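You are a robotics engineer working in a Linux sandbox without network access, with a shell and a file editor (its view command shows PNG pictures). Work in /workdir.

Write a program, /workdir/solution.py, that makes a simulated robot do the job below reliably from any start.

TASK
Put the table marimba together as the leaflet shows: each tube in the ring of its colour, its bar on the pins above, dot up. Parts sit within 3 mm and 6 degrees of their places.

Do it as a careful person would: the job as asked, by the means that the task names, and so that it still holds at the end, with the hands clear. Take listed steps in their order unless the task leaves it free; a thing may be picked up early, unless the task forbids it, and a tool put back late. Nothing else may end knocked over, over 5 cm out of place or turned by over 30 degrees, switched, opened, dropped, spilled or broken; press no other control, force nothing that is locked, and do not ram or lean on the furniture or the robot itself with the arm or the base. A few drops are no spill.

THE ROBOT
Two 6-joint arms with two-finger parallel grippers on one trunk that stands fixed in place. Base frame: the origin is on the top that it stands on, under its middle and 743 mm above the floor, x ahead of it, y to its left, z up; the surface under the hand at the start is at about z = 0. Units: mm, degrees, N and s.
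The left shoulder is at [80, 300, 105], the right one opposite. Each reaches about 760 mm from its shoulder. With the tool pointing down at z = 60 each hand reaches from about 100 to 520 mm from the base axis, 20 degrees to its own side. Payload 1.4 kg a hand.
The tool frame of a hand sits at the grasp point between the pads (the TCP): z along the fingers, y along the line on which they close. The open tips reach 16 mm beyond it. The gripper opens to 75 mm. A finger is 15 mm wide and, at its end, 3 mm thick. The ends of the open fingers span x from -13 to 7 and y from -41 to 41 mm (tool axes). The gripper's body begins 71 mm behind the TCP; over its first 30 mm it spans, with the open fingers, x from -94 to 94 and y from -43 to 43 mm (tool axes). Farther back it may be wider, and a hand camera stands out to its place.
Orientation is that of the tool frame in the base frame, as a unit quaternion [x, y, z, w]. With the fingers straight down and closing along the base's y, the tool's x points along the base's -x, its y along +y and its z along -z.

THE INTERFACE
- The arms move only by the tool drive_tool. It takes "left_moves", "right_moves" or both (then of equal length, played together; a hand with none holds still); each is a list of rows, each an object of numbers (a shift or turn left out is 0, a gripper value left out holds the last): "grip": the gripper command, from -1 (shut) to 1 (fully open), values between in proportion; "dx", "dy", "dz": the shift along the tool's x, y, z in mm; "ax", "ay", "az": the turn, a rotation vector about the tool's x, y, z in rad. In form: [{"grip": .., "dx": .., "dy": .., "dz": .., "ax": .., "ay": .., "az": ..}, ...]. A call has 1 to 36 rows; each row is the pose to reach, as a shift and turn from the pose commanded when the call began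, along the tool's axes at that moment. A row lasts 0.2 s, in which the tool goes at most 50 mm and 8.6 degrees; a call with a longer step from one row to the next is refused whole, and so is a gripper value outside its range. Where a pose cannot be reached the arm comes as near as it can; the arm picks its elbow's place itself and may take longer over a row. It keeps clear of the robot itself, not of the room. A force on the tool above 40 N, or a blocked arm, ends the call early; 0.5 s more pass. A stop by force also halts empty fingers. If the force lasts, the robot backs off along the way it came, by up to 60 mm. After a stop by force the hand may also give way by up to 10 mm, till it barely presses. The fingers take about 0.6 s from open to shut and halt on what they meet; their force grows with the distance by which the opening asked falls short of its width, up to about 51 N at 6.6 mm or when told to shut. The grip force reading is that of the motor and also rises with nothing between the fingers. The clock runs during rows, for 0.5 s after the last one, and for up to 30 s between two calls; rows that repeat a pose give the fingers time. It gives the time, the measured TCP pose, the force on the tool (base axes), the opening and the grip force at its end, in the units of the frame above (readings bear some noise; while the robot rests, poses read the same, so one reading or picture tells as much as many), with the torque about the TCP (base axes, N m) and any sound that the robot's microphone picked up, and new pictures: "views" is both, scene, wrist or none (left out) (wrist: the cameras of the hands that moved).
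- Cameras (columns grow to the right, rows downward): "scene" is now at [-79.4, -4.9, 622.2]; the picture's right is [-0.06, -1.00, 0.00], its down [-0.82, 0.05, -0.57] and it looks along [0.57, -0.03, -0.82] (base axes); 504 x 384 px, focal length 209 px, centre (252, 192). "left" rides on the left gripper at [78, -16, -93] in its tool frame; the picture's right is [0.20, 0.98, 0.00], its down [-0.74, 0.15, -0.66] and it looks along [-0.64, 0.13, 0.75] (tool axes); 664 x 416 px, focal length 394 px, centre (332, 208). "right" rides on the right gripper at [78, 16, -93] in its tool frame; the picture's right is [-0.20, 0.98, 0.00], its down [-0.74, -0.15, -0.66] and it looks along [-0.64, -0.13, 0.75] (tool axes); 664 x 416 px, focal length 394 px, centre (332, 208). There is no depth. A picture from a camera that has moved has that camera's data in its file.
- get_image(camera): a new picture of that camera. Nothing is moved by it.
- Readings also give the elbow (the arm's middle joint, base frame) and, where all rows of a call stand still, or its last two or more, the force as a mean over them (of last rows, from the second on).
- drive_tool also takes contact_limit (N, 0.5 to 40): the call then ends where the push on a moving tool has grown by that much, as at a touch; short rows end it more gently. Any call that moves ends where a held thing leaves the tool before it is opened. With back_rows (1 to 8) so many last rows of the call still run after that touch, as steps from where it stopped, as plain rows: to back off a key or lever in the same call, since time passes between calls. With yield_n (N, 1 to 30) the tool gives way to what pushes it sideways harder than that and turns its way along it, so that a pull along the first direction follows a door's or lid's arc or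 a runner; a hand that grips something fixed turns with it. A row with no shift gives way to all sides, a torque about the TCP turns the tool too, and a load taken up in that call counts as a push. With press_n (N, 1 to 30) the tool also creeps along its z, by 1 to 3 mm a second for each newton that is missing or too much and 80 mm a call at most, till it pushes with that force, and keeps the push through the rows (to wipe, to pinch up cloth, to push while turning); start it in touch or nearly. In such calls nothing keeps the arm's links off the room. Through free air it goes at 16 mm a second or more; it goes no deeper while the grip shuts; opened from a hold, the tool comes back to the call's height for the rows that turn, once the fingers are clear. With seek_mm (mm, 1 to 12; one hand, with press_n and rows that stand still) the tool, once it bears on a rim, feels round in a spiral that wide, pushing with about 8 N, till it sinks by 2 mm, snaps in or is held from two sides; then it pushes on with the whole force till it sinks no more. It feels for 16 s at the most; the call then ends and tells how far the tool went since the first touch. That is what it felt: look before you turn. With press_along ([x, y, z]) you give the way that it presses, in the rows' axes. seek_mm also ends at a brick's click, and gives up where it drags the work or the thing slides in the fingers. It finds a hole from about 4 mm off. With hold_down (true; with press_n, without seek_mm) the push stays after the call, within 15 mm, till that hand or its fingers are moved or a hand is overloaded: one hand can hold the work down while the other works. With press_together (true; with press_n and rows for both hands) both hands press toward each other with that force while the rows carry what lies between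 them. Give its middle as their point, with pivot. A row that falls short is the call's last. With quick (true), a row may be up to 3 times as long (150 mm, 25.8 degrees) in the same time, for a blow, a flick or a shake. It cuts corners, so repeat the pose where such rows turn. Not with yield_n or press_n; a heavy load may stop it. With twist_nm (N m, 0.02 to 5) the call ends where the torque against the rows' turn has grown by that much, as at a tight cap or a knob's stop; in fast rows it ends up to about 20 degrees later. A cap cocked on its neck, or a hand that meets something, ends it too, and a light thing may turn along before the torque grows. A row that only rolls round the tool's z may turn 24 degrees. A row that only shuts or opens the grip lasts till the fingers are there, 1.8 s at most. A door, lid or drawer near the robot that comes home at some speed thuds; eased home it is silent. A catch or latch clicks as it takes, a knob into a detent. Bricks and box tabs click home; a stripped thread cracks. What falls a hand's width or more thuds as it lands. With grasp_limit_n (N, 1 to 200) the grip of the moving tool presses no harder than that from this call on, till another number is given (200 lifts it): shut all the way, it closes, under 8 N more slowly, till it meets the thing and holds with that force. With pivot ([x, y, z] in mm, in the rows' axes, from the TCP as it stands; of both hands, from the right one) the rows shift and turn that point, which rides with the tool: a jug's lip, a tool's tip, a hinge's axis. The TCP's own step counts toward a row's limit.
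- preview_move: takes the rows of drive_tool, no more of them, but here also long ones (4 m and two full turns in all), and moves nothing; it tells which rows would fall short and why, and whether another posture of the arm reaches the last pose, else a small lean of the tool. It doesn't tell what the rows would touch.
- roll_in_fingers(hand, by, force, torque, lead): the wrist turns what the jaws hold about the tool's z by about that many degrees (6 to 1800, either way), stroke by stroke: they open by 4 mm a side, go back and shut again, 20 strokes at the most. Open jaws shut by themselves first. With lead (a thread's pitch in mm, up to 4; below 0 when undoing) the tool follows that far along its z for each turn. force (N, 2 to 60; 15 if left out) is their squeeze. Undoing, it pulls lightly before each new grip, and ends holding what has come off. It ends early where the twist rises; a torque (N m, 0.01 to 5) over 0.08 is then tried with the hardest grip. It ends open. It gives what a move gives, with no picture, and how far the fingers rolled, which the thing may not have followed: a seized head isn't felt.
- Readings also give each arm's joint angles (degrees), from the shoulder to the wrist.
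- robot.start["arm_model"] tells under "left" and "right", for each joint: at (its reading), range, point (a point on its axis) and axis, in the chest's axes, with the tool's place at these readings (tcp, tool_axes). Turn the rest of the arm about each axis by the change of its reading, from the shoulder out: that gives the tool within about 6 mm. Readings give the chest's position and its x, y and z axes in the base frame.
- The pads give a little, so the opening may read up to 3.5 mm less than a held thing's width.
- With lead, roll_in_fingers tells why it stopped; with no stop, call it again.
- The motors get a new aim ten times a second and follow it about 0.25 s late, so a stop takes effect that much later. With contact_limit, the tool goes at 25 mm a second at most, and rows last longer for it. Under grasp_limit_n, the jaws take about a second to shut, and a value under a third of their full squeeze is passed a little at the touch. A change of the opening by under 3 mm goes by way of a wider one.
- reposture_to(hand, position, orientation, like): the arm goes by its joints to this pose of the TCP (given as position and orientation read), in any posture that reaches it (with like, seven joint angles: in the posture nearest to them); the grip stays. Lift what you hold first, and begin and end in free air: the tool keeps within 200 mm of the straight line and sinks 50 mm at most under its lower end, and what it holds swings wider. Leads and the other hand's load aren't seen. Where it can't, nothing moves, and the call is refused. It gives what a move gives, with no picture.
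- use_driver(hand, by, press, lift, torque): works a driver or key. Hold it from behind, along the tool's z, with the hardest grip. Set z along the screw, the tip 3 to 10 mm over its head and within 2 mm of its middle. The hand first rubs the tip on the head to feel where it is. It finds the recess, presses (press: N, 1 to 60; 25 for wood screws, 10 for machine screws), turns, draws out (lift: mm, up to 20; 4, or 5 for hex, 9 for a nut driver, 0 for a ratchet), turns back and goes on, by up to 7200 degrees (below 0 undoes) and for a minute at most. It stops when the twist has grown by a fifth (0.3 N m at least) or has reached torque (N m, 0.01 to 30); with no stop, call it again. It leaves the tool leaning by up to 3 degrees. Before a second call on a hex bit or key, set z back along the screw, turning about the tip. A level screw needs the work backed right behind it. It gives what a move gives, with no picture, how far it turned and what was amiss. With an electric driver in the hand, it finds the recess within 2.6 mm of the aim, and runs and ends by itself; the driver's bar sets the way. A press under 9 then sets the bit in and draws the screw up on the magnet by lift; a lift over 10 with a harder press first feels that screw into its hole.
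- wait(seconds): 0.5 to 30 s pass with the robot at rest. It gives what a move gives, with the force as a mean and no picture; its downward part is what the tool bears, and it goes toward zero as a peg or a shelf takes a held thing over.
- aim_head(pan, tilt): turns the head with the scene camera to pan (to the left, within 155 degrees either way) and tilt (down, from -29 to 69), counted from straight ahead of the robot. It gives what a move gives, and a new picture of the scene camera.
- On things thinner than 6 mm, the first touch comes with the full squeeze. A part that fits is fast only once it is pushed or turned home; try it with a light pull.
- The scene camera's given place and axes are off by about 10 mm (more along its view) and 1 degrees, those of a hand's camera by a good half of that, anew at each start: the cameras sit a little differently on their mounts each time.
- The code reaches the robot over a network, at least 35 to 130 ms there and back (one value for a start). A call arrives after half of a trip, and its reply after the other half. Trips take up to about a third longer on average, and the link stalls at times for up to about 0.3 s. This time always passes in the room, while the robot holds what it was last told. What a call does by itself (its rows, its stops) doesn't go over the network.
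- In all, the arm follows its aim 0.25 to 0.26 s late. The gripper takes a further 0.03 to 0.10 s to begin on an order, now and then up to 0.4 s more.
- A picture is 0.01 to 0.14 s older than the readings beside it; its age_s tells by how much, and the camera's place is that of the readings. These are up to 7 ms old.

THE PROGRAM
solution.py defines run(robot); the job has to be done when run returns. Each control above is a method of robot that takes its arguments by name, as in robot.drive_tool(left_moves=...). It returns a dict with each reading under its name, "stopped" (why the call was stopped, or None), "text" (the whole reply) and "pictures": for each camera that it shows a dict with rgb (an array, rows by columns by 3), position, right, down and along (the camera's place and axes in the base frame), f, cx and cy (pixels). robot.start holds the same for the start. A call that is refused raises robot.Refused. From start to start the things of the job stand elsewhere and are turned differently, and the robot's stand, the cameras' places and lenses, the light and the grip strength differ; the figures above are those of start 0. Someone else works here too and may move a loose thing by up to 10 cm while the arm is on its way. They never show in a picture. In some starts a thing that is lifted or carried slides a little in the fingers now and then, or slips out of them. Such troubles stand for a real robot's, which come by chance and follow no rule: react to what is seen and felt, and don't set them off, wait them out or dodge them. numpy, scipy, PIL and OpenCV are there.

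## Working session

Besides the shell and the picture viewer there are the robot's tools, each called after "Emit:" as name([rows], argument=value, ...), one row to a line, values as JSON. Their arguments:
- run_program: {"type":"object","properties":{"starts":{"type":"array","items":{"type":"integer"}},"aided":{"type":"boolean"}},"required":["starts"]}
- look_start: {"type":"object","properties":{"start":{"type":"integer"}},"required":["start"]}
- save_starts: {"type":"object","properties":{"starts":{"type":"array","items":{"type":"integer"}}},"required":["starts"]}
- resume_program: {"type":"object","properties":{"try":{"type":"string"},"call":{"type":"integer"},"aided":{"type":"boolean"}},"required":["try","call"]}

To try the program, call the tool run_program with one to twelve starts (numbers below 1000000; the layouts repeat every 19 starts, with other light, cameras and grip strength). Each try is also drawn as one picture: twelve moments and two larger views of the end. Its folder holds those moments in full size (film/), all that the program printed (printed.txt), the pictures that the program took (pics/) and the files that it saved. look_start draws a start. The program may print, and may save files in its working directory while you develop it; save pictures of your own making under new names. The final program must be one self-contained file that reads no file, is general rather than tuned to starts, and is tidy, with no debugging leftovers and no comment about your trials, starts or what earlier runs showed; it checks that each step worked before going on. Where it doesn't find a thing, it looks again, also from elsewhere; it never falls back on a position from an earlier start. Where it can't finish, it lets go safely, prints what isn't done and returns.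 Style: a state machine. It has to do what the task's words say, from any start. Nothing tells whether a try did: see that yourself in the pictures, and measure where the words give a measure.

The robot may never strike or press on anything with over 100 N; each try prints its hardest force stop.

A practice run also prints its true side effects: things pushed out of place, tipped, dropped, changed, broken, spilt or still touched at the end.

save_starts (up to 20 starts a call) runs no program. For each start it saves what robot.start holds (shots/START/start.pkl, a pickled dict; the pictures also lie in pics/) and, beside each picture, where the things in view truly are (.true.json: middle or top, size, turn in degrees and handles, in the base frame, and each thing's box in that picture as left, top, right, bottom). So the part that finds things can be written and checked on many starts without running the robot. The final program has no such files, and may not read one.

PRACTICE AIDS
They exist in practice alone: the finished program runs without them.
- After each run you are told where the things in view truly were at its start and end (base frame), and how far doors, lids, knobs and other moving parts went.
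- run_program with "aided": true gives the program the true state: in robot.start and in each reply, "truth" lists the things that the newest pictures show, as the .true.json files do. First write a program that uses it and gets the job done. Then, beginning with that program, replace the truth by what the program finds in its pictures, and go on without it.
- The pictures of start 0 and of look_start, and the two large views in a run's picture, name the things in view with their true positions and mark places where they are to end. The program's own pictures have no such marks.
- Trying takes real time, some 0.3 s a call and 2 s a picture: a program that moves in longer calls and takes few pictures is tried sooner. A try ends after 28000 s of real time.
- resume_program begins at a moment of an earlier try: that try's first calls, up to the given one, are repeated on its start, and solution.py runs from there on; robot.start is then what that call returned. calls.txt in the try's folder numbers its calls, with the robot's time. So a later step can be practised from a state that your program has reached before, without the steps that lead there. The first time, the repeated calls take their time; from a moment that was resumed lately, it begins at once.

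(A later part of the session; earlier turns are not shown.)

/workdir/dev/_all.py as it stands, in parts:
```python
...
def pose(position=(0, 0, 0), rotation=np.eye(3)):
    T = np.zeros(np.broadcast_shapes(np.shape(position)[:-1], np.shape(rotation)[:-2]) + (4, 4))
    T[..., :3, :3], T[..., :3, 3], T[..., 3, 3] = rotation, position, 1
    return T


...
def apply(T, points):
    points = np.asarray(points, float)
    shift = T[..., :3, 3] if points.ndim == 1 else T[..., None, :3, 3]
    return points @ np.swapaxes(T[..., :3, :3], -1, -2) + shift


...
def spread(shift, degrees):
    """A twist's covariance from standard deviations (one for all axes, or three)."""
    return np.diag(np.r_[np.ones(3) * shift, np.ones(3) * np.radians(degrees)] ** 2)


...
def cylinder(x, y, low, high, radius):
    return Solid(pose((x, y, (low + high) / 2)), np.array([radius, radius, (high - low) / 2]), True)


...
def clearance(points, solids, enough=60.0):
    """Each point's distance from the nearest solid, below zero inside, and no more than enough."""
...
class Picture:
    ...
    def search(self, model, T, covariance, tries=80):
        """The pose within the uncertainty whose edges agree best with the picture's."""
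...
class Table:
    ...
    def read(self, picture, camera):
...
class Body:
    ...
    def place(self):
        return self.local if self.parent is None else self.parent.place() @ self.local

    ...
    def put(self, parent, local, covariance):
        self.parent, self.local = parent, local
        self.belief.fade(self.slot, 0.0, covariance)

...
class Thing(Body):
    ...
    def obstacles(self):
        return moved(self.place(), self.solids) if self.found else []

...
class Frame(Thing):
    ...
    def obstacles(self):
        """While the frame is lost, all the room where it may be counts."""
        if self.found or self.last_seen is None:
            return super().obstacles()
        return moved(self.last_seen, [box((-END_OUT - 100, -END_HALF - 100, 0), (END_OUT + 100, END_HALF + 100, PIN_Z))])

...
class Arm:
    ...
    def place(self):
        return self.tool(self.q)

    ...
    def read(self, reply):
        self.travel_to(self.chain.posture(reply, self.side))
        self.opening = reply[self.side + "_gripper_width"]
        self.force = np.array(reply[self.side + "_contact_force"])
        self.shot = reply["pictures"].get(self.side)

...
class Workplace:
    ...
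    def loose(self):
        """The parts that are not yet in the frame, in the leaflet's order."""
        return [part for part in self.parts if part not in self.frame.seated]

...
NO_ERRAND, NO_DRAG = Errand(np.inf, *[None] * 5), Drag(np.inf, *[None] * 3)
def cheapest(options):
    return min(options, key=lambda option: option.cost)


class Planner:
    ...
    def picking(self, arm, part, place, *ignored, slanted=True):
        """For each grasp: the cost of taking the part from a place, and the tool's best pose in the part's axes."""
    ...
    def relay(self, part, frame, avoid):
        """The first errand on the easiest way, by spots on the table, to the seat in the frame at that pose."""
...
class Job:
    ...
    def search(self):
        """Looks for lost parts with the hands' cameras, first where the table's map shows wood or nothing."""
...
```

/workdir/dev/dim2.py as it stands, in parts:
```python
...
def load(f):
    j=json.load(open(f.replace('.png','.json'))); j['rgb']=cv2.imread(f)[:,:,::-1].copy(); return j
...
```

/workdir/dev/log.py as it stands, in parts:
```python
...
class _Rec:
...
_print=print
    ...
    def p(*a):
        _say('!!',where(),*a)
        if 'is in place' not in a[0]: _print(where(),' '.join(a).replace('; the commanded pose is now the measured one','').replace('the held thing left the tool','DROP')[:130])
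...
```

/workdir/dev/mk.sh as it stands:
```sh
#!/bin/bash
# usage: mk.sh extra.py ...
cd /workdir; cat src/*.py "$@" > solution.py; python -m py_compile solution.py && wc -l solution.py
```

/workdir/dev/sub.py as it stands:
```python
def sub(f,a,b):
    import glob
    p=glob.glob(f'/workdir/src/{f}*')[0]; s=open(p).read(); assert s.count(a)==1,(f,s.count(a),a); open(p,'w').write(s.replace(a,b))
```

View /workdir/runs/027_start14/film.png

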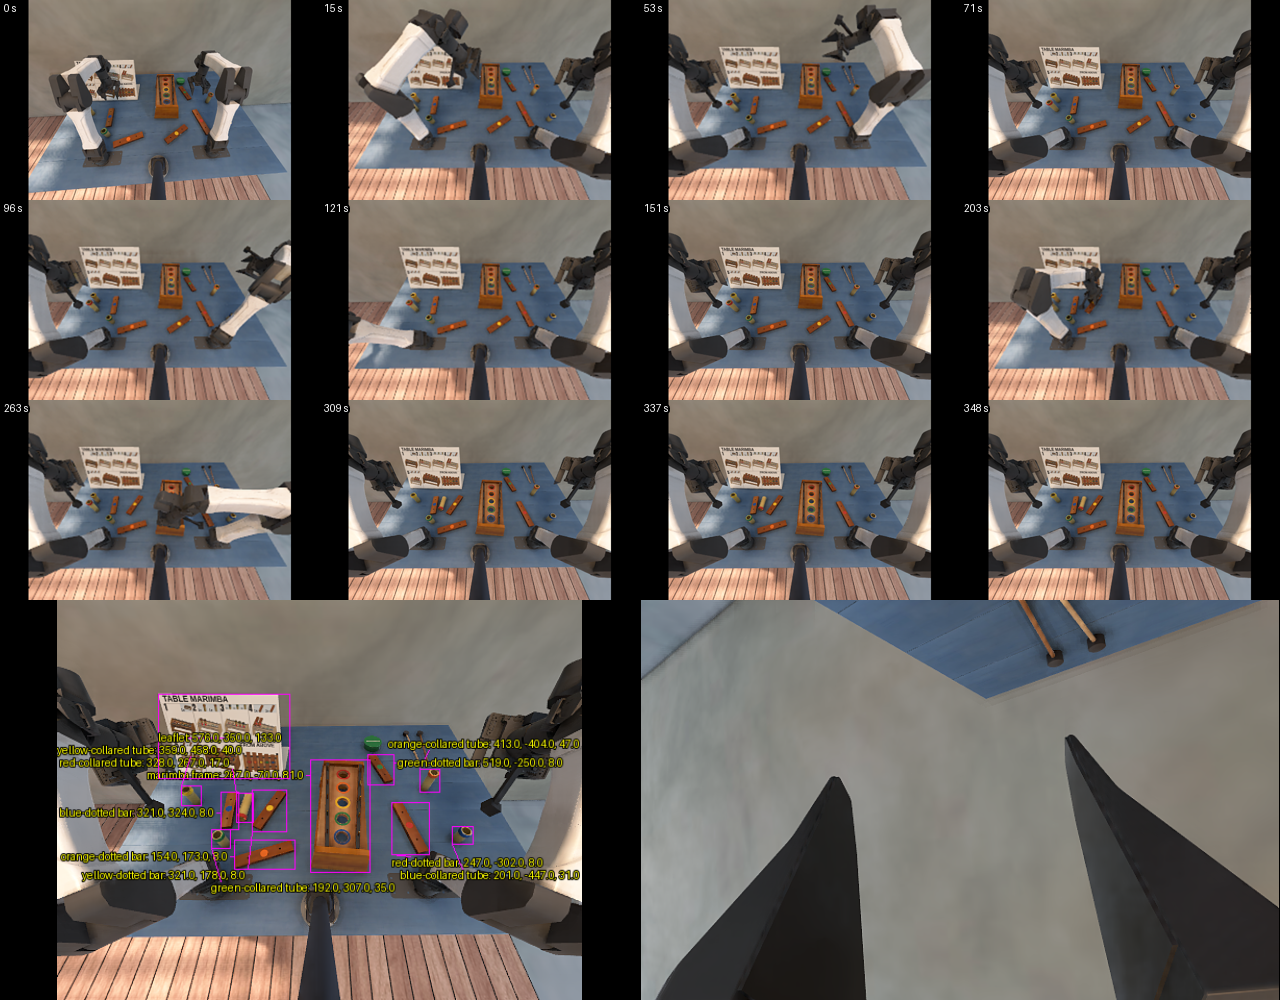

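```bash
cd /workdir; cat src/20_fit.py src/30_models.py
```

```text
# ---------------------------------------------------------------- fitting edge models to pictures

# Edges hold, for each sample: its place, the edge's direction, the way out of the thing's surface,
# the colour step (Lab, inside less outside; zero where any step will do) and the length it stands for.
Edges = namedtuple("Edges", "points along outward step length")
Fit = namedtuple("Fit", "pose information quality support")
LAB_WEIGHTS = np.array([0.6, 1.0, 1.0], np.float32)
ANY = np.zeros(3)
GOOD_FIT, SURE_FIT, SCENE_FIT, ENOUGH_EDGES = 0.55, 0.76, 0.42, 22.0


def edges(points, along, outward, step, length):
    n = len(points)
    columns = [np.broadcast_to(v, (n, 3)) for v in (points, along, outward, unit(step * LAB_WEIGHTS))]
    return Edges(*columns, np.full(n, length))


def joined(parts):
    return Edges(*(np.concatenate(column) for column in zip(*parts)))


def chosen(model, keep):
    return Edges(*(column[keep] for column in model))


def placed(T, model):
    R = T[:3, :3].T
    return Edges(apply(T, model.points), model.along @ R, model.outward @ R, model.step, model.length)


def line(start, end, outward, step, spacing=4.0):
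    start, end = np.array(start, float), np.array(end, float)
    length = np.linalg.norm(end - start)
    n = max(1, int(round(length / spacing)))
    points = start + (end - start) * ((np.arange(n) + 0.5) / n)[:, None]
    return edges(points, unit(end - start), outward, step, length / n)


def circle(centre, radius, step, n=36):
    a = np.arange(n) * 2 * np.pi / n
    out = np.stack([np.cos(a), np.sin(a), 0 * a], axis=1)
    return edges(np.array(centre) + radius * out, np.cross(Z, out), out, step, 2 * np.pi * radius / n)


def flanks(eye, x, y, low, high, radius, step, spacing):
    """The two outlines of an upright cylinder."""
    to_eye = np.array([eye[0] - x, eye[1] - y, 0.0])
    c = min(radius / max(np.linalg.norm(to_eye), 1e-6), 1.0)
    front = unit(to_eye)
    parts = []
    for side in (1, -1):
        out = c * front + side * np.sqrt(1 - c * c) * np.cross(Z, front)
        foot = np.array([x, y, 0.0]) + radius * out
        parts.append(line(foot + low * Z, foot + high * Z, out, step, spacing))
    return joined(parts)


def to_lab(rgb):
    return cv2.cvtColor(np.asarray(rgb, np.float32) / 255, cv2.COLOR_RGB2Lab)


class Picture:
    """One picture with its lens. Poses handed to it are those of a thing in the camera's axes."""

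    def __init__(self, shot):
        self.rgb = np.asarray(shot["rgb"])
        self.size = np.array(self.rgb.shape[1::-1])
        self.f, self.centre = shot["f"], np.array([shot["cx"], shot["cy"]]) - 0.5
        axes = np.array([shot["right"], shot["down"], shot["along"]]).T
        self.told = pose(shot["position"], Rotation.from_matrix(axes).as_matrix())
        self.lab = cv2.GaussianBlur(to_lab(self.rgb) * LAB_WEIGHTS, (0, 0), 0.6)
        self.blind = np.zeros(self.rgb.shape[:2], np.uint8)
        self._slopes = {}

    def project(self, Q):
        return self.f * Q[..., :2] / np.maximum(Q[..., 2:], 1.0) + self.centre

    def open_at(self, uv, border=3):
        inside = np.all((uv > border) & (uv < self.size - 1 - border), axis=-1)
        i = np.clip(uv, 0, self.size - 1).astype(int)
        return inside & (self.blind[i[..., 1], i[..., 0]] == 0)

    def covered(self, T, hulls, border=3):
        """The mask of convex solids, each given by its corners."""
        mask = np.zeros_like(self.blind)
        for hull in hulls:
            Q = apply(T, hull)
            ahead, behind = Q[Q[:, 2] > 10, None], Q[Q[:, 2] <= 10]
            cuts = ahead + (behind - ahead) * (ahead[..., 2:] - 10) / (ahead[..., 2:] - behind[:, 2:])
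            if len(ahead):
                uv = self.project(np.vstack([ahead[:, 0], cuts.reshape(-1, 3)]))
                cv2.fillConvexPoly(mask, cv2.convexHull(np.round(uv).astype(np.int32)), 1)
        return cv2.dilate(mask, np.ones((2 * border + 1,) * 2, np.uint8))

    def but(self, blind=None, lab=None):
        """A copy that is blind in more places, or has other colours."""
        other = copy.copy(self)
        other.blind = self.blind if blind is None else self.blind | blind
        other.lab = self.lab if lab is None else lab.astype(np.float32)
        other._slopes = {}
        return other

    def colours(self, uv):
        uv = np.asarray(uv, np.float32)
        return cv2.remap(self.lab, uv[..., 0], uv[..., 1], cv2.INTER_CUBIC, borderMode=cv2.BORDER_REPLICATE)

    def slopes(self, scale):
        """Colour gradients of bounded size, in a picture that is smaller by the scale."""
        if scale not in self._slopes:
            small = cv2.resize(self.lab, None, fx=1 / scale, fy=1 / scale, interpolation=cv2.INTER_AREA)
            g = np.dstack([cv2.Sobel(small, cv2.CV_32F, 1, 0) / 4, cv2.Sobel(small, cv2.CV_32F, 0, 1) / 4])
            g /= np.sqrt((g * g).sum(axis=2, keepdims=True) + 12.0 ** 2)
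            g[cv2.resize(self.blind, small.shape[1::-1], interpolation=cv2.INTER_NEAREST) > 0] = 0
            self._slopes[scale] = cv2.GaussianBlur(g, (0, 0), 0.7)
        return self._slopes[scale]

    def trace(self, model, T):
        """Where the samples fall, their normals, their weights and how they move with the pose."""
        Q = apply(T, model.points)
        uv = self.project(Q)
        tangent = (self.project(Q + 0.1 * model.along @ T[:3, :3].T) - uv) * 10
        outward = self.project(Q + 0.1 * model.outward @ T[:3, :3].T) - uv
        normal = unit(tangent[:, ::-1] * [-1, 1])
        normal *= np.where((normal * outward).sum(axis=1) < 0, -1, 1)[:, None]
        weight = np.minimum(np.linalg.norm(tangent, axis=1) * model.length / 6, 1.5) * (Q[:, 2] > 25)
        depth = np.maximum(Q[:, 2:], 1.0)
        du = self.f / depth * (X - Q[:, :1] / depth * Z)
        dv = self.f / depth * (Y - Q[:, 1:2] / depth * Z)
        J = np.stack([np.hstack([du, np.cross(Q, du)]), np.hstack([dv, np.cross(Q, dv)])], axis=1)
        return uv, normal, weight, J

    def search(self, model, T, covariance, tries=80):
        """The pose within the uncertainty whose edges agree best with the picture's."""
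        uv, _, weight, J = self.trace(model, T)
        keep = np.flatnonzero((weight > 0) & np.all(np.abs(uv - self.centre) < self.size / 2 + 30, axis=1))
        if len(keep) < 8:
            return T
        keep = keep[::1 + len(keep) // 350]
        model, J, share = chosen(model, keep), J[keep], weight[keep] / weight[keep].sum()
        root = np.linalg.cholesky(covariance + 1e-12 * np.eye(6))
        A = J @ root
        mean = np.einsum("n,nij->ij", share, A)
        reach = float(np.clip(2.7 * np.linalg.norm(mean, 2), 3, 110))
        rest = ((A - mean) * np.sqrt(share)[:, None, None]).reshape(-1, 6)
        _, sizes, ways = np.linalg.svd(rest, full_matrices=False)
        scale = 3 if reach > 40 and self.f > 300 else 2 if reach > 12 and self.f > 300 else 1
        pitch = 2.2 * scale
        while np.prod(2 * np.round(2.2 * sizes / pitch) + 1) > 2 * tries:
            pitch *= 1.15
        steps = [np.arange(-round(2.2 * s / pitch), round(2.2 * s / pitch) + 1) * pitch / max(s, 1e-6) for s in sizes]
        grid = np.array([g for g in itertools.product(*steps) if np.linalg.norm(g) < 2.9]) @ ways
        r = int(reach / scale) + 1
        slopes = np.pad(self.slopes(scale), ((2 * r, 2 * r), (2 * r, 2 * r), (0, 0)))
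        shifts = np.dstack(np.meshgrid(np.arange(-r, r + 1), np.arange(-r, r + 1))) * float(scale)
        undo = np.linalg.pinv(mean)
        best = (-np.inf, None)
        for g in grid:
            g = g - undo @ (mean @ g)
            trial = from_twist(root @ g) @ T
            uv, normal, _, _ = self.trace(model, trial)
            kernel = -(normal[:, :, None] * model.step[:, None, :]).reshape(-1, 6) * share[:, None]
            corner = np.round((uv + 0.5) / scale - 0.5).astype(int) + r
            ok = np.all((corner >= 0) & (corner < np.array(slopes.shape[1::-1]) - 2 * r), axis=1)
            score = np.zeros((2 * r + 1, 2 * r + 1), np.float32)
            for (u, v), k in zip(corner[ok], kernel[ok].astype(np.float32)):
                score += slopes[v:v + 2 * r + 1, u:u + 2 * r + 1] @ k
            score = score * np.exp(-0.015 * (((shifts @ undo.T + g) ** 2).sum(axis=2)))
            i = np.unravel_index(score.argmax(), score.shape)
            if score[i] > best[0]:
                best = (score[i], uv + shifts[i], trial)
        _, goal, trial = best
        prior = np.linalg.inv(root @ root.T)
        for _ in range(3):
            uv, _, _, J = self.trace(model, trial)
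            H = np.einsum("n,nij,nik->jk", share, J, J) + prior
            b = np.einsum("n,nij,ni->j", share, J, goal - uv) - prior @ to_twist(trial @ inverse(T))
            trial = from_twist(np.linalg.solve(H, b)) @ trial
        return trial

    def nearest_edges(self, model, uv, normal, reach):
        """For each sample, the offset along its normal of the best colour step, and how good that is."""
        offsets = np.arange(-reach - 1.25, reach + 1.26, 0.5)
        spots = uv[:, None] + offsets[None, :, None] * normal[:, None]
        side = normal[:, None, ::-1] * [-1, 1]
        profile = (self.colours(spots) * 2 + self.colours(spots + side) + self.colours(spots - side)) / 4
        step = profile[:, :-3] - profile[:, 3:]
        offsets = offsets[:-3] + 0.75
        size = np.linalg.norm(step, axis=2)
        signed = np.any(model.step != 0, axis=1)[:, None]
        response = np.where(signed, np.einsum("nkc,nc->nk", step, model.step), 0.8 * size)
        before, here, after = response[:, :-2], response[:, 1:-1], response[:, 2:]
        merit = np.clip(here / np.sqrt(size[:, 1:-1] ** 2 + 5.0 ** 2), 0, None) ** 1.5
        merit *= (here >= before) & (here > after)
        j = (merit * np.exp(-0.5 * (offsets[1:-1] / reach) ** 2)).argmax(axis=1)
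        at = np.arange(len(j)), j
        fine = 0.25 * (before[at] - after[at]) / np.minimum(before[at] - 2 * here[at] + after[at], -1e-6)
        return offsets[1:-1][j] + np.clip(fine, -0.25, 0.25), merit[at]

    def refine(self, shape, T, prior_pose, covariance, reaches=(7, 5, 3, 2, 2)):
        """Pulls the model onto the picture's edges; shape(eye) gives the edges seen from a place."""
        prior = np.linalg.inv(covariance + 1e-12 * np.eye(6))
        fit = Fit(T, np.zeros((6, 6)), 0.0, 0.0)
        for reach in reaches:
            model = shape(inverse(T)[:3, 3])
            uv, normal, weight, _ = self.trace(model, T)
            keep = self.open_at(uv) & (weight > 0)
            if keep.sum() < 6:
                return Fit(T, np.zeros((6, 6)), 0.0, 0.0)
            model, uv, normal, weight = chosen(model, keep), uv[keep], normal[keep], weight[keep]
            offset, merit = self.nearest_edges(model, uv, normal, reach)
            goal = uv + offset[:, None] * normal
            trust = np.clip(merit / 0.4, 0, 1) * (merit > 0.08)
            for width in (reach / 2, reach / 3, reach / 3):
                uv, _, _, J = self.trace(model, T)
                miss = ((goal - uv) * normal).sum(axis=1)
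                J = np.einsum("ni,nij->nj", normal, J)
                w = weight * trust / (1 + (miss / width) ** 2) ** 2 / max(1.0, reach / 2)
                H = J.T @ (w[:, None] * J)
                b = J.T @ (w * miss) - prior @ to_twist(T @ inverse(prior_pose))
                T = from_twist(np.linalg.solve(H + prior, b)) @ T
            support = float((weight * trust * (np.abs(miss) < 1.0)).sum())
            fit = Fit(T, H, support / weight.sum(), support)
        return fit

    def find(self, shape, T, covariance, tries=80):
        """Fits a model whose pose is known as well as the covariance says (a twist in camera axes)."""
        start = self.search(shape(inverse(T)[:3, 3]), T, covariance, tries)
        fits = [self.refine(shape, s, T, covariance) for s in (start, T)]
        return max(fits, key=lambda fit: fit.support * fit.quality)


# ---------------------------------------------------------------- what the things look like

def lab_of(*rgb):
    return to_lab([[rgb]])[0, 0].astype(float)


PAINT = (lab_of(215, 55, 50), lab_of(240, 120, 55), lab_of(230, 195, 60), lab_of(55, 145, 95), lab_of(50, 90, 180))
TABLE, SHELF, OAK = lab_of(85, 115, 160), lab_of(195, 140, 100), lab_of(185, 110, 45)
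ROSEWOOD, FELT, BAMBOO = lab_of(150, 80, 50), lab_of(70, 68, 72), lab_of(165, 145, 95)
CREAM, BORE, HOLE = lab_of(225, 195, 135), lab_of(85, 60, 25), lab_of(40, 20, 15)
BRASS_STEP, FELT_STEP = np.array([0.0, -0.45, 1.0]), np.array([-1.6, -0.5, -0.4])


def seat_x(i):
    return PITCH * (i - 2)


def rail_y(x):
    return NODE * np.interp(x, (-10 * PITCH, 10 * PITCH), (BAR_LENGTHS[2] + 110, BAR_LENGTHS[2] - 110))


def frame_solids():
    """The shelf, and on each side a stretcher, an end board and a rail."""
    solids = [box((-END_IN, -SHELF_HALF, SHELF_Z - 18), (END_IN, SHELF_HALF, SHELF_Z))]
    for side in (1, -1):
        solids.append(Solid(pose((0, side * 57, 20.5)), np.array([END_IN, 9, 9])))
        middle = side * (END_IN + END_OUT) / 2
        solids.append(Solid(pose((middle, 0, END_Z / 2)), np.array([(END_OUT - END_IN) / 2, END_HALF, END_Z / 2])))
        slant = np.degrees(np.arctan2(side * (rail_y(PITCH) - rail_y(0)), PITCH))
        solids.append(Solid(flat_pose(0, side * rail_y(0), (SHELF_Z + RAIL_Z) / 2, slant),
                            np.array([END_IN + 2, RAIL_HALF, (RAIL_Z - SHELF_Z) / 2])))
    return solids


FRAME_SOLIDS = frame_solids()
PINS = [cylinder(seat_x(i), side * rail_y(seat_x(i)), RAIL_Z, PIN_Z, PIN_RADIUS) for i in range(5) for side in (1, -1)]


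def frame_edges(eye):
    parts = []
    for i in range(5):
        centre = (seat_x(i), 0, SHELF_Z)
        parts.append(circle(centre, RING_OUT, PAINT[i] - SHELF))
        parts.append(circle(centre, RING_IN, SHELF - PAINT[i], 24))
        for side in (1, -1):
            parts.append(flanks(eye, seat_x(i), side * rail_y(seat_x(i)), RAIL_Z + 2, PIN_Z - 4,
                                PIN_RADIUS, BRASS_STEP, 2.5))
    for side in (1, -1):
        for face in (1, -1):
            ends = [(x, side * rail_y(x) + face * RAIL_HALF, RAIL_Z) for x in (-END_IN, END_IN)]
            parts.append(line(*ends, face * Y, FELT_STEP, 7))
        if side * eye[1] < SHELF_HALF:
            parts.append(line((-140, side * SHELF_HALF, SHELF_Z), (140, side * SHELF_HALF, SHELF_Z),
                              side * Y, SHELF - TABLE, 10))
        if side * eye[0] < END_OUT:
            parts.append(line((side * END_OUT, -72, END_Z), (side * END_OUT, 72, END_Z), side * X, OAK - TABLE, 7))
    model = joined(parts)
    return chosen(model, ~hidden(eye, model.points, FRAME_SOLIDS))


def tube_edges(eye, i):
    length = TUBE_LENGTHS[i]
    parts = [circle(0 * Z, TUBE_RADIUS, CREAM - PAINT[i]), circle(0 * Z, BORE_RADIUS, BORE - CREAM)]
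    parts = parts if unit(eye)[2] > 0.15 else []
    body = flanks(eye, 0, 0, 6 - length, -COLLAR_HEIGHT - 2, TUBE_RADIUS, ANY, 4)
    ray = eye - body.points
    past = body.points + ray * ((-COLLAR_HEIGHT - body.points[:, 2:]) / ray[:, 2:])
    parts.append(chosen(body, np.hypot(past[:, 0], past[:, 1]) > COLLAR_RADIUS + 1))
    parts.append(flanks(eye, 0, 0, 2.5 - COLLAR_HEIGHT, -2.5, COLLAR_RADIUS, ANY, 2))
    rims = [(-0.4, COLLAR_RADIUS - 0.5, -np.sign(eye[2])), (0.4 - COLLAR_HEIGHT, COLLAR_RADIUS - 0.5, 1)]
    if unit(eye)[2] < 0.4:
        rims.append((-length, FOOT_RADIUS, np.sign(eye[2] + length)))
    for z, radius, facing in rims:
        rim = circle(z * Z, radius, ANY)
        parts.append(chosen(rim, facing * (rim.outward * unit(eye - rim.points)).sum(axis=1) > 0.15))
    return joined(parts)


def collar_swatch(eye):
    """Points on the paint of a tube's collar."""
    top, side = circle(0 * Z, COLLAR_RADIUS - 1.3, ANY), circle(-COLLAR_HEIGHT / 2 * Z, COLLAR_RADIUS, ANY, 72)
    return np.vstack([top.points, side.points[side.outward @ unit(eye) > 0.2]])


DOT_SWATCH = circle(0 * Z, DOT_RADIUS / 2, ANY).points


def bar_edges(eye, i):
    half = np.array([BAR_LENGTHS[i] / 2, BAR_HALF])
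    parts = [circle(0 * Z, DOT_RADIUS, PAINT[i] - ROSEWOOD)]
    for side in (1, -1):
        parts.append(circle(side * NODE * BAR_LENGTHS[i] * X, HOLE_RADIUS, HOLE - ROSEWOOD, 12))
        for k, (out, along) in enumerate(((side * X, Y), (side * Y, X))):
            middle = out * half[k] - (BAR_THICK - 1.1 if eye @ out > half[k] else 0) * Z
            parts.append(line(middle - along * (half[1 - k] - 3), middle + along * (half[1 - k] - 3), out, ANY, 4))
    return joined(parts)


# A finger's corners: x, distance outward from its pad, z.
FINGER = np.array([[6.8, 3.0, 15.4], [7.0, 7.6, -11.2], [7.0, 27.5, -58.8], [7.0, 27.5, -72.0],
                   [-4.1, 0.1, 15.8], [-16.6, 0.1, 2.0], [-50.9, 2.4, -35.7], [-98.0, 4.0, -52.0],
                   [7.2, -0.3, 15.7], [7.0, 0.0, -11.2], [7.0, 0.0, -72.0], [-29.0, 1.0, -11.2]])
FINGER_GREY = lab_of(62, 60, 64)


def finger(side, opening):
    return (FINGER + opening / 2 * Y) * [1, side, 1]


def finger_edges(opening):
    """The outline of the open fingers as their own camera sees it."""
    parts = []
    for side in (1, -1):
        corner = finger(side, opening)
        for a, b, outward in ((0, 1, side * Y), (1, 2, side * Y), (4, 5, -X), (5, 6, -X), (0, 8, Z)):
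            parts.append(line(0.88 * corner[a] + 0.12 * corner[b], 0.2 * corner[a] + 0.8 * corner[b], outward, -X, 2))
    return joined(parts)


def hand_hulls(opening):
    hulls = [corners(box((-94, -60, -80), (14, 60, -71)))]
    for side in (1, -1):
        corner = finger(side, opening)
        hulls += [corner[[0, 1, 4, 5, 8, 9, 11]], corner[[1, 2, 3, 6, 7, 9, 10, 11]]]
    return hulls


# Balls (x, y, z, radius) that cover a finger, with y counted outward from its pad, and the rest of the hand.
FINGER_BALLS = np.array([[4.5, 1.5, 13.5, 2.5], [-3, 1.5, 13.5, 2.5], [3, 2.5, 2, 4], [-12, 2.5, 1, 4], [2, 4, -12, 5],
                         [-25, 4, -14, 5], [-1, 9, -32, 9], [-42, 8, -35, 9], [0, 20, -57, 11], [-30, 15, -55, 14],
                         [-62, 15, -54, 14], [-91, 6, -57, 9], [-91, 22, -57, 9]])
HAND_BALLS = np.array([[x, y, -80, 20] for x in (-78, -44, -8) for y in (-26, 26)]
                      + [[-44, 0, -110, 32], [-44, 0, -150, 34], [-78, 0, -107, 21], [10, -5, -116, 11],
                         [48, -10, -109, 11], [86, -17, -101, 22]], float)
LINK_BALLS = {1: np.array([[0, 0, z, 45] for z in (130, 200, 264)], float),
              2: np.array([[-25, 0, z, 48] for z in (60, 125, 190)], float),
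              3: np.array([[0, 0, 0, 45], [0, 0, 74, 38], [-50, 0, 74, 42]], float)}
```

```bash
cd /workdir; cat src/35_detect.py src/45_belief.py; grep -n "^def \|^class \|^[A-Z].* = " src/10_geometry.py | cut -c1-130; cat dev/e9.py dev/dv.py
```

```text
# ---------------------------------------------------------------- finding things anywhere in a picture

# A tint is (log red/green, log blue/green), which light and shade leave much as it is.
PAINT_TINTS = np.array([[1.03, -0.15], [0.68, -0.70], [0.20, -1.0], [-0.68, -0.43], [-0.48, 0.52]])
CREAM_TINT, ROSEWOOD_TINT = np.array([[0.12, -0.35], [0.55, -0.48]])


def tints(rgb):
    """The tint and, as a third value, the log of the brightness."""
    r, g, b = np.moveaxis(np.log(np.asarray(rgb, np.float32) + 8), -1, 0)
    return np.stack([r - g, b - g, (r + g + b) / 3], axis=-1)


def likeness(colours, tint, width):
    return np.exp(-0.5 * ((colours[..., :2] - tint) ** 2).sum(axis=-1) / width ** 2)


def woodiness(colours):
    return np.clip((colours[..., 0] - colours[..., 1] - 0.25) / 0.35, 0, 1) * (colours[..., 0] > 0.15)


def paints(colours):
    """How much each colour is like each of the five paints in hue, which glare leaves as it is."""
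    hues = [np.degrees(np.arctan2(c[..., 1], c[..., 0])) for c in (colours[..., None, :], PAINT_TINTS)]
    strength = np.clip(np.hypot(colours[..., :1], colours[..., 1:2]) / np.hypot(*PAINT_TINTS.T) * 2.5 - 0.5, 0, 1)
    return strength * np.exp(-0.5 * (wrap(hues[0] - hues[1]) / (12, 12, 13, 22, 28)) ** 2)


def paint_at(picture, T, points):
    """The index of the paint that most of the points show, or None."""
    uv = picture.project(apply(T, points))
    u, v = np.round(uv[picture.open_at(uv)]).astype(int).T
    votes = paints(tints(picture.rgb[v, u])).sum(axis=0)
    return int(votes.argmax()) if votes.max() > 0.3 * len(u) > 0 else None


class Overhead:
    """A picture redrawn as if seen from straight above, true to scale at one height."""

    def __init__(self, picture, camera, z, step=2.0):
        self.eye, self.step = camera[:3, 3], step
        reach = np.clip(1.9 * (self.eye[2] - z), 50, 850)
        span = np.arange(-reach, reach, step)
        x, y = np.meshgrid(self.eye[0] + span, self.eye[1] + span, indexing="ij")
        points = np.dstack([x, y, np.full_like(x, z)])
        Q = apply(inverse(camera), points)
        uv = picture.project(Q).astype(np.float32)
        seen = picture.open_at(uv) & (Q[..., 2] > 30) & (np.hypot(*np.meshgrid(span, span)) < reach)
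        left, top, width, height = cv2.boundingRect(seen.astype(np.uint8))
        crop = np.s_[top:top + max(height, 2), left:left + max(width, 2)]
        self.points, self.seen = points[crop], seen[crop].astype(np.float32)
        self.colours = cv2.remap(tints(picture.rgb), uv[crop], None, cv2.INTER_LINEAR)

    def ring(self, inner, outer, values=None):
        """Around each place, the mean colour or value between two radii; zero where most is unseen."""
        values = self.colours if values is None else values[..., None].astype(np.float32)
        span = self.step * np.arange(-int(outer / self.step) - 1, int(outer / self.step) + 2)
        radius = np.hypot(*np.meshgrid(span, span))
        kernel = np.clip(np.minimum(radius - inner, outer - radius) / self.step + 0.5, 0, 1)
        sums = cv2.filter2D(np.dstack([values * self.seen[..., None], self.seen]), -1, kernel / kernel.sum(),
                            borderType=cv2.BORDER_CONSTANT)
        return np.squeeze(sums[..., :-1] / np.maximum(sums[..., -1:], 0.1) * (sums[..., -1:] > 0.55))

    def cell(self, point):
        return tuple(np.round((point - self.points[0, 0])[:2] / self.step).astype(int))

    def at(self, values, xy):
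        """The values at places on the plane; zero outside."""
        index = ((xy[..., :2] - self.points[0, 0, :2]) / self.step).astype(np.float32)
        flat = index.reshape(len(index), -1, 2)
        return cv2.remap(values.astype(np.float32), flat[..., 1], flat[..., 0], cv2.INTER_LINEAR).reshape(xy.shape[:-1])

    def peaks(self, score, least, most=8):
        """The places of the best local maxima."""
        size = int(20 / self.step) | 1
        score = score.astype(np.float32)
        i, j = np.nonzero((score >= cv2.dilate(score, np.ones((size, size), np.uint8))) & (score > least))
        order = np.argsort(-score[i, j])[:most]
        return self.points[i[order], j[order]]

    def raised(self, point, z):
        """Where the ray through a place on the plane meets another height."""
        return self.eye + (point - self.eye) * (z - self.eye[2]) / (point[2] - self.eye[2])


def spot_tubes(picture, camera):
    """Guesses (colour index, pose) at standing tubes: a pale rim around a dark bore."""
    view = Overhead(picture, camera, np.mean(TUBE_LENGTHS))
    bore, rim = view.ring(-2, 9), view.ring(12, 14.5)
    score = np.clip(rim[..., 2] - bore[..., 2], 0, 1) * (bore[..., 2] > 0) * likeness(rim, CREAM_TINT, 0.3)
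    for point in view.peaks(score, 0.25):
        for i, length in enumerate(TUBE_LENGTHS):
            T = pose(view.raised(point, length))
            if paint_at(picture, inverse(camera) @ T, collar_swatch(view.eye - T[:3, 3])) == i:
                yield i, T


def spot_bars(picture, camera, z=BAR_THICK):
    """Guesses (colour index, pose) at bars that lie dot up: a disc of paint on a strip of wood."""
    view = Overhead(picture, camera, z)
    wood = woodiness(view.colours) * view.seen
    dot, around = view.ring(-2, 9), view.ring(14, 16.5)
    squares = (view.colours ** 2).sum(axis=-1)
    mottled = view.ring(-2, 9, squares) + view.ring(14, 16.5, squares) - (dot ** 2 + around ** 2).sum(axis=-1)
    contrast = ((dot - around) ** 2).sum(axis=-1)
    score = contrast / (contrast + np.abs(mottled) + 0.03) * view.ring(14, 16.5, wood) ** 2 * paints(dot).max(axis=-1)
    strip = np.array([(x, y, 0) for x in np.arange(-72, 73, 6.0) for y in (-27, -21, -15, -9, 9, 15, 21, 27)])
    for point in view.peaks(score * likeness(around, ROSEWOOD_TINT, 0.4), 0.15, 10):
        trials = flat_pose(*point, np.arange(0, 180, 2.0))
        agreement = view.at(wood - view.seen / 2, apply(trials, strip)) @ np.sign(BAR_HALF - np.abs(strip[:, 1]))
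        T = trials[agreement.argmax()]
        yield paint_at(picture, inverse(camera) @ T, DOT_SWATCH), T


def spot_frame(picture, camera, covered):
    """Guesses at the frame's pose: the row of coloured rings, or dots at the covered seats, on wood."""
    view, upper = (Overhead(picture, camera, z, 3.0) for z in (SHELF_Z, RAIL_Z + BAR_THICK))
    marks = []
    for i, tint in enumerate(PAINT_TINTS):
        plane, inner, outer = (upper, -3, DOT_RADIUS) if i in covered else (view, RING_IN, RING_OUT)
        paint = likeness(plane.colours, tint, 0.25)
        mark = np.clip(plane.ring(inner, outer, paint) - plane.ring(outer + 3, outer + 9, paint), 0, 0.4)
        marks.append(plane.at(cv2.dilate(mark, np.ones((3, 3), np.uint8)), view.points))
    wood = view.ring(-3, 45, woodiness(view.colours))
    marks = [((np.sqrt(mark) + 0.15) * wood).astype(np.float32) for mark in marks]
    best, best_yaw = np.zeros_like(wood), np.zeros_like(wood)
    for yaw in np.arange(0, 360, 3.0):
        shift = -turn(Z, yaw)[1::-1, 0] / view.step
        score = sum(cv2.warpAffine(mark, np.c_[np.eye(2), seat_x(i) * shift], mark.shape[::-1], flags=cv2.INTER_NEAREST)
                    for i, mark in enumerate(marks))
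        best_yaw[score > best] = yaw
        best = np.maximum(best, score)
    for point in view.peaks(best, 1.0, 3):
        yield flat_pose(point[0], point[1], 0, best_yaw[view.cell(point)])


def spot_strips(picture, camera, z, length, width):
    """Poses on the table, x along the strip, at which something of that size stands out from the table's blue."""
    view = Overhead(picture, camera, z, 3.0)
    wood = (np.clip((view.colours[..., 0] - view.colours[..., 1]) / 0.3, -0.5, 0.5) * view.seen).astype(np.float32)
    span = view.step * np.arange(-int(length / 6) - 6, int(length / 6) + 7)
    grid = np.dstack(np.meshgrid(span, span, indexing="ij"))
    yaws, scores = np.arange(0, 180, 6.0), []
    for yaw in yaws:
        along, across = np.moveaxis(np.abs(grid @ turn(Z, yaw)[:2, :2]) - (length / 2, width / 2), -1, 0)
        inside, beside = (along < 0) & (across < 0), (along < 0) & (np.abs(across - 10) < 6)
        kernel = inside / inside.sum() - beside / beside.sum()
        scores.append(cv2.filter2D(wood, -1, kernel, borderType=cv2.BORDER_CONSTANT))
    best, best_yaw = np.max(scores, axis=0), yaws[np.argmax(scores, axis=0)]
    for point in view.peaks(best, 0.55, 6):
        yield flat_pose(point[0], point[1], 0, best_yaw[view.cell(point)])


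class Belief:
    """A Kalman filter over the errors of the arms and cameras and the poses of the things."""

    def __init__(self):
        self.members, self.covariance = [], np.zeros((0, 0))

    def enrol(self, member, covariance):
        member.slot = slice(len(self.covariance), len(self.covariance) + len(covariance))
        self.members.append(member)
        self.covariance = block_diag(self.covariance, covariance)

    def fade(self, slot, keep, added):
        self.covariance[slot] *= keep
        self.covariance[:, slot] *= keep
        self.covariance[slot, slot] += added

    def derivative(self, body):
        """How the body's pose, as a twist in base axes, depends on the unknowns."""
        H = np.zeros((6, len(self.covariance)))
        while body is not None:
            H[:, body.slot] = body.sensitivity()
            body = body.parent
        return H

    def expect(self, camera, thing):
        """The thing's pose in the camera, its derivative and its covariance."""
        to_camera = inverse(camera.place())
        T = to_camera @ thing.place()
        H = adjoint(to_camera) @ (self.derivative(thing) - self.derivative(camera))
        return T, H, H @ self.covariance @ H.T + carried(T, spread(0.2, 0.08))

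    def learn(self, camera, thing, fit):
        """Takes in a fit that was made with the expected pose and covariance as its prior."""
        T, H, S = self.expect(camera, thing)
        gain = self.covariance @ H.T @ np.linalg.inv(S)
        change = gain @ to_twist(fit.pose @ inverse(T))
        self.covariance -= gain @ (S - np.linalg.inv(np.linalg.inv(S) + fit.information)) @ gain.T
        self.covariance = (self.covariance + self.covariance.T) / 2
        for member in self.members:
            member.correct(change[member.slot])


class Body:
    """Something with an uncertain pose on its parent: an arm, another body or, for None, the table."""

    def __init__(self, belief, parent=None, local=np.eye(4), covariance=np.zeros((6, 6))):
        self.belief, self.parent, self.local = belief, parent, local
        belief.enrol(self, covariance)

    def place(self):
        return self.local if self.parent is None else self.parent.place() @ self.local

    def sensitivity(self):
        return adjoint(self.place())

    def correct(self, change):
        self.local = self.local @ from_twist(change)

    def put(self, parent, local, covariance):
        self.parent, self.local = parent, local
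        self.belief.fade(self.slot, 0.0, covariance)

    def doubt(self, covariance):
        self.belief.fade(self.slot, 1.0, covariance)
15:X, Y, Z = np.eye(3)
18:COLOURS = ("red", "orange", "yellow", "green", "blue")
19:TUBE_LENGTHS = (106.0, 94.0, 79.0, 70.0, 62.0)
20:BAR_LENGTHS = (190.0, 179.0, 168.0, 157.0, 146.0)
23:PITCH, SHELF_Z, RAIL_Z, PIN_Z = 56.0, 126.0, 141.0, 162.0
24:RING_OUT, RING_IN, PIN_RADIUS, RAIL_HALF = 22.35, 16.4, 2.0, 5.3
25:SHELF_HALF, END_IN, END_OUT, END_HALF, END_Z = 65.7, 148.5, 164.0, 85.0, 139.0
26:NODE = 0.276
29:COLLAR_RADIUS, COLLAR_HEIGHT, COLLAR_RISE, TUBE_RADIUS, BORE_RADIUS = 18.0, 13.5, 12.2, 15.0, 11.7
30:FOOT_RADIUS = 12.5
31:BAR_HALF, BAR_THICK, DOT_RADIUS, HOLE_RADIUS = 18.0, 15.0, 12.0, 2.8
32:LEAFLET_WIDTH = 420.0
35:def unit(v):
39:def skew(v):
43:def turn(axis, degrees):
49:def pose(position=(0, 0, 0), rotation=np.eye(3)):
55:def turned(axis, degrees):
59:def flat_pose(x, y, z, yaw=0.0):
63:def inverse(T):
67:def apply(T, points):
73:def yaw_of(T):
77:def angle_between(a, b):
81:def wrap(degrees, period=360.0):
85:def screw_matrix(spin):
90:def from_twist(twist):
95:def to_twist(T):
100:def adjoint(T):
108:def spread(shift, degrees):
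113:def carried(T, covariance):
118:def densified(points, step):
128:Solid = namedtuple("Solid", "pose half round", defaults=[False])
131:def box(low, high):
136:def cylinder(x, y, low, high, radius):
140:def corners(solid):
144:def moved(T, solids):
148:def hidden(eye, points, solids, grown=-0.6):
167:def clearance(points, solids, enough=60.0):

class _Dropped(BaseException): pass
def run(robot):
    rec=_Rec(robot); job=Job(rec); _instrument(job,rec); w=job.work; out=[]; rng=np.random.default_rng(int(abs(robot.start['left_position'][0])*1000))
    plan={'t':None}; dropped=[]; loose=w.loose
    w.loose=lambda: [p for p in loose() if p not in dropped]
    for arm in w.arms:
        def mk(arm,send):
            def s2(aims,opening=None,look=False):
                if arm.load and plan['t'] is not None and len(aims)>7:
                    k=int(plan['t']*len(aims)); plan['t']=None
                    rows=[]
                    for i,step in enumerate(inverse(arm.chain.tool(arm.aim))@arm.chain.tool(np.array(aims[:k+5]))):
                        rows.append(dict(zip(("dx","dy","dz","ax","ay","az"),np.r_[step[:3,3],Rotation.from_matrix(step[:3,:3]).as_rotvec()].tolist())))
                        if i>=k: rows[-1]['grip']=0.1
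                    r=rec.drive_tool(**{arm.side+'_moves':rows}); arm.read(r); arm.aim=np.array(aims[:k+5][-1]) if not r['stopped'] else arm.q.copy(); plan['from']=arm.tool(np.array(aims[min(k+1,len(aims)-1)]))[:3,3]
                    raise _Dropped()
                return send(aims,opening,look)
            return s2
        arm.send=mk(arm,arm.send)
    def record(part,arm):
        views=[]; c=plan['from']*[1,1,0]+30*Z
        for j in range(3):
            pts=c+np.r_[[0*Z],circle(0*Z,90,ANY,8).points]
            L=job.planner.lookouts(arm,pts,np.r_[3,np.ones(8)],height=200.0)
            v=job.look_from(arm,L[3*j:]); w.track(v,w.frame); t=rec.truth.get(_tname(part))
            views.append(dict(shot=arm.shot,blind=v.picture.blind,cam=arm.camera.place(),known={th.name:th.place() for th in w.things if th.found},seated=[p.name for p in w.frame.seated]))
            if _tname(part) in rec.fresh: c=np.array(t['centre'],float)
        out.append(dict(name=part.name,views=views,truth=t,origin=plan['from'],all=dict(rec.truth),fences=[tuple(s) for s in w.fences]))
        _print(part.name,'from',plan['from'].round(),'to',np.round(t['centre']),'tilt',t['tilt'],t['foot_top_z'])
        h=TUBE_LENGTHS[part.index]/2 if isinstance(part,Tube) else BAR_LENGTHS[part.index]/2
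        part.put(None,pose(t['centre']),spread(1,1)); part.found=True; part.solids=[cylinder(0,0,-t['centre'][2],t['foot_top_z'][1]-t['centre'][2],h*0.8)]; dropped.append(part)
    state=job.wake; n=0
    try:
        for _ in range(200):
            try:
                if state==job.seat: plan['t']=rng.uniform(0.15,1.0) if rng.random()<0.8 else None
                if state==job.inspect: break
                state=state()
            except _Dropped:
                arm=job.errand.arm; part=arm.load; arm.load=None; part.lose(); part.last_seen=None; record(part,arm); state=job.choose
            except Trouble as e:
                _print(str(e)[:100]); state=job.recover; n+=1
                if n>2: break
    except Exception: _print(_tb.format_exc()[-900:])
    finally: _pk.dump(out,open('drops.pkl','wb')); open('trace.txt','w').write('\n'.join(_LINES)+'\n')
from lib import *
def drops(pat):
    for f in sorted(glob.glob(f'/workdir/runs/{pat}/drops.pkl')):
        for d in pickle.load(open(f,'rb')): d['run']=f.split('/')[3]; yield d
if __name__=='__main__':
    ims=[]
    for d in drops(sys.argv[1]):
        c=np.array(d['truth']['centre'],float); best=None
        for v in d['views']:
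            p=Picture(v['shot']); Q=apply(inverse(v['cam']),c); u=p.project(Q); m=min(u.min(),(p.size-u).min())
            if best is None or m>best[0]: best=(m,p,u)
        _,p,u=best; u=np.clip(u,0,p.size-1).astype(int); im=np.pad(p.rgb[:,:,::-1],((130,130),(130,130),(0,0)))[u[1]:u[1]+260,u[0]:u[0]+260].copy()
        ims.append(label(im,f"{d['run'][9:]} {d['name']} z{c[2]:.0f} t{d['truth']['tilt']}"))
    sheet(ims,5)
```

```bash
cd /workdir/dev; cat > t1.py <<'E'
import pickle,glob,numpy as np,re
for f in sorted(glob.glob('/workdir/runs/0*/log.pkl')):
    try: st,log=pickle.load(open(f,'rb'))
    except Exception as e: continue
    T={t['name']:t for t in st.get('truth',[])}
    for i,(n,kw,r) in enumerate(log):
        if isinstance(r,str): continue
        T.update({t['name']:t for t in r.get('truth',[])})
        if r.get('stopped') and 'left the tool' in r['stopped']:
            s='left' if 'left_moves' in kw else 'right'; F=T.get('marimba frame'); p=np.array(r[s+'_position'])
            a=np.radians(F['yaw']); d=p[:2]-F['centre'][:2]; loc=(d@[np.cos(a),np.sin(a)],d@[-np.sin(a),np.cos(a)])
            print(f.split('/')[3],i+1,re.search(r'row \d+',r['stopped']).group(0),'of',len(kw[s+'_moves']),'z',p[2],'frame xy',np.round(loc))
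E
python t1.py
```

```text
Traceback (most recent call last):
  File "/workdir/dev/t1.py", line 6, in <module>
    for i,(n,kw,r) in enumerate(log):
          ^^^^^^^^
ValueError: too many values to unpack (expected 3)
```

```bash
cd /workdir/dev; sed -i 's/^    for i,(n,kw,r) in enumerate(log):/    if not log or len(log[0])!=3: continue\n    for i,(n,kw,r) in enumerate(log):/; s/^    T={t/    if not isinstance(st,dict): continue\n    T={t/' t1.py; python t1.py
```

```text
018_start2 131 row 13 of 22 z 202.4 frame xy [315.  -4.]
018_start9 126 row 11 of 31 z 203.3 frame xy [ -17. -397.]
020_start3 34 row 19 of 29 z 277.3 frame xy [213. -77.]
020_start3 69 row 10 of 36 z 239.8 frame xy [ 223. -206.]
020_start9 38 row 33 of 33 z 143.3 frame xy [-22. 171.]
022_start3 158 row 13 of 13 z 226.6 frame xy [-176.   23.]
022_start3 175 row 8 of 36 z 164.3 frame xy [-194.  -94.]
027_start14 69 row 13 of 23 z 243.4 frame xy [-124. -272.]
```

```bash
cd /workdir; python - <<'E'
s=open('dev/e9.py').read()
s=s.replace("part.put(None,pose(t['centre']),spread(1,1)); part.found=True; part.solids=[cylinder(0,0,-t['centre'][2],t['foot_top_z'][1]-t['centre'][2],h*0.8)]; dropped.append(part)",
"part.put(None,pose(t['centre']),spread(1,1)); part.found=True; ob=[cylinder(*t['centre'][:2],0,t['foot_top_z'][1],h*0.6)] if t['centre'][2]<100 else []; part.obstacles=lambda ob=ob: ob; dropped.append(part)")
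s=s.replace("                if state==job.inspect: break","                if state==job.inspect or not w.loose(): break")
s=s.replace("plan['t']=rng.uniform(0.15,1.0) if rng.random()<0.8 else None","plan['t']=rng.uniform(0.25,1.0) if rng.random()<0.9 else None")
s=s.replace("        _print(part.name,'from',plan['from'].round(),'to',np.round(t['centre']),'tilt',t['tilt'],t['foot_top_z'])\n","")
open('dev/e9.py','w').write(s)
E
cd dev; cat > ed.py <<'E'
from sub import sub
sub('65','''        """The errand that takes away a neighbour which keeps both hands from the part."""
        for other in sorted(self.work.loose(), key=lambda p: np.linalg.norm(p.place()[:2, 3] - part.place()[:2, 3]))[1:4]:
            if any(np.isfinite(self.picking(arm, part, part.place(), other)[0].min()) for arm in self.work.arms):
                return self.relay(other, self.work.frame.place(), [cylinder(*part.place()[:2, 3], 0, 100, 120)])
        return NO_ERRAND
''','''        """The errand that takes away one of the neighbours which keep both hands from the part."""
        work, points = self.work, apply(part.place(), part.balls[:, :3])
        neighbours = sorted(set(work.loose()) - {part}, key=lambda other: clearance(points, other.obstacles(), 200.0).min())
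        for n in range(1, min(len(neighbours), 4) + 1):
            if any(np.isfinite(self.picking(arm, part, part.place(), *neighbours[:n])[0].min()) for arm in work.arms):
                keep_free = [cylinder(*part.place()[:2, 3], 0, 100, 120)]
                return cheapest(self.relay(other, work.frame.place(), keep_free) for other in neighbours[:n])
        return NO_ERRAND
''')
E
python ed.py; cd ..; dev/mk.sh dev/log.py dev/e9.py
```

```text
2256 solution.py
```

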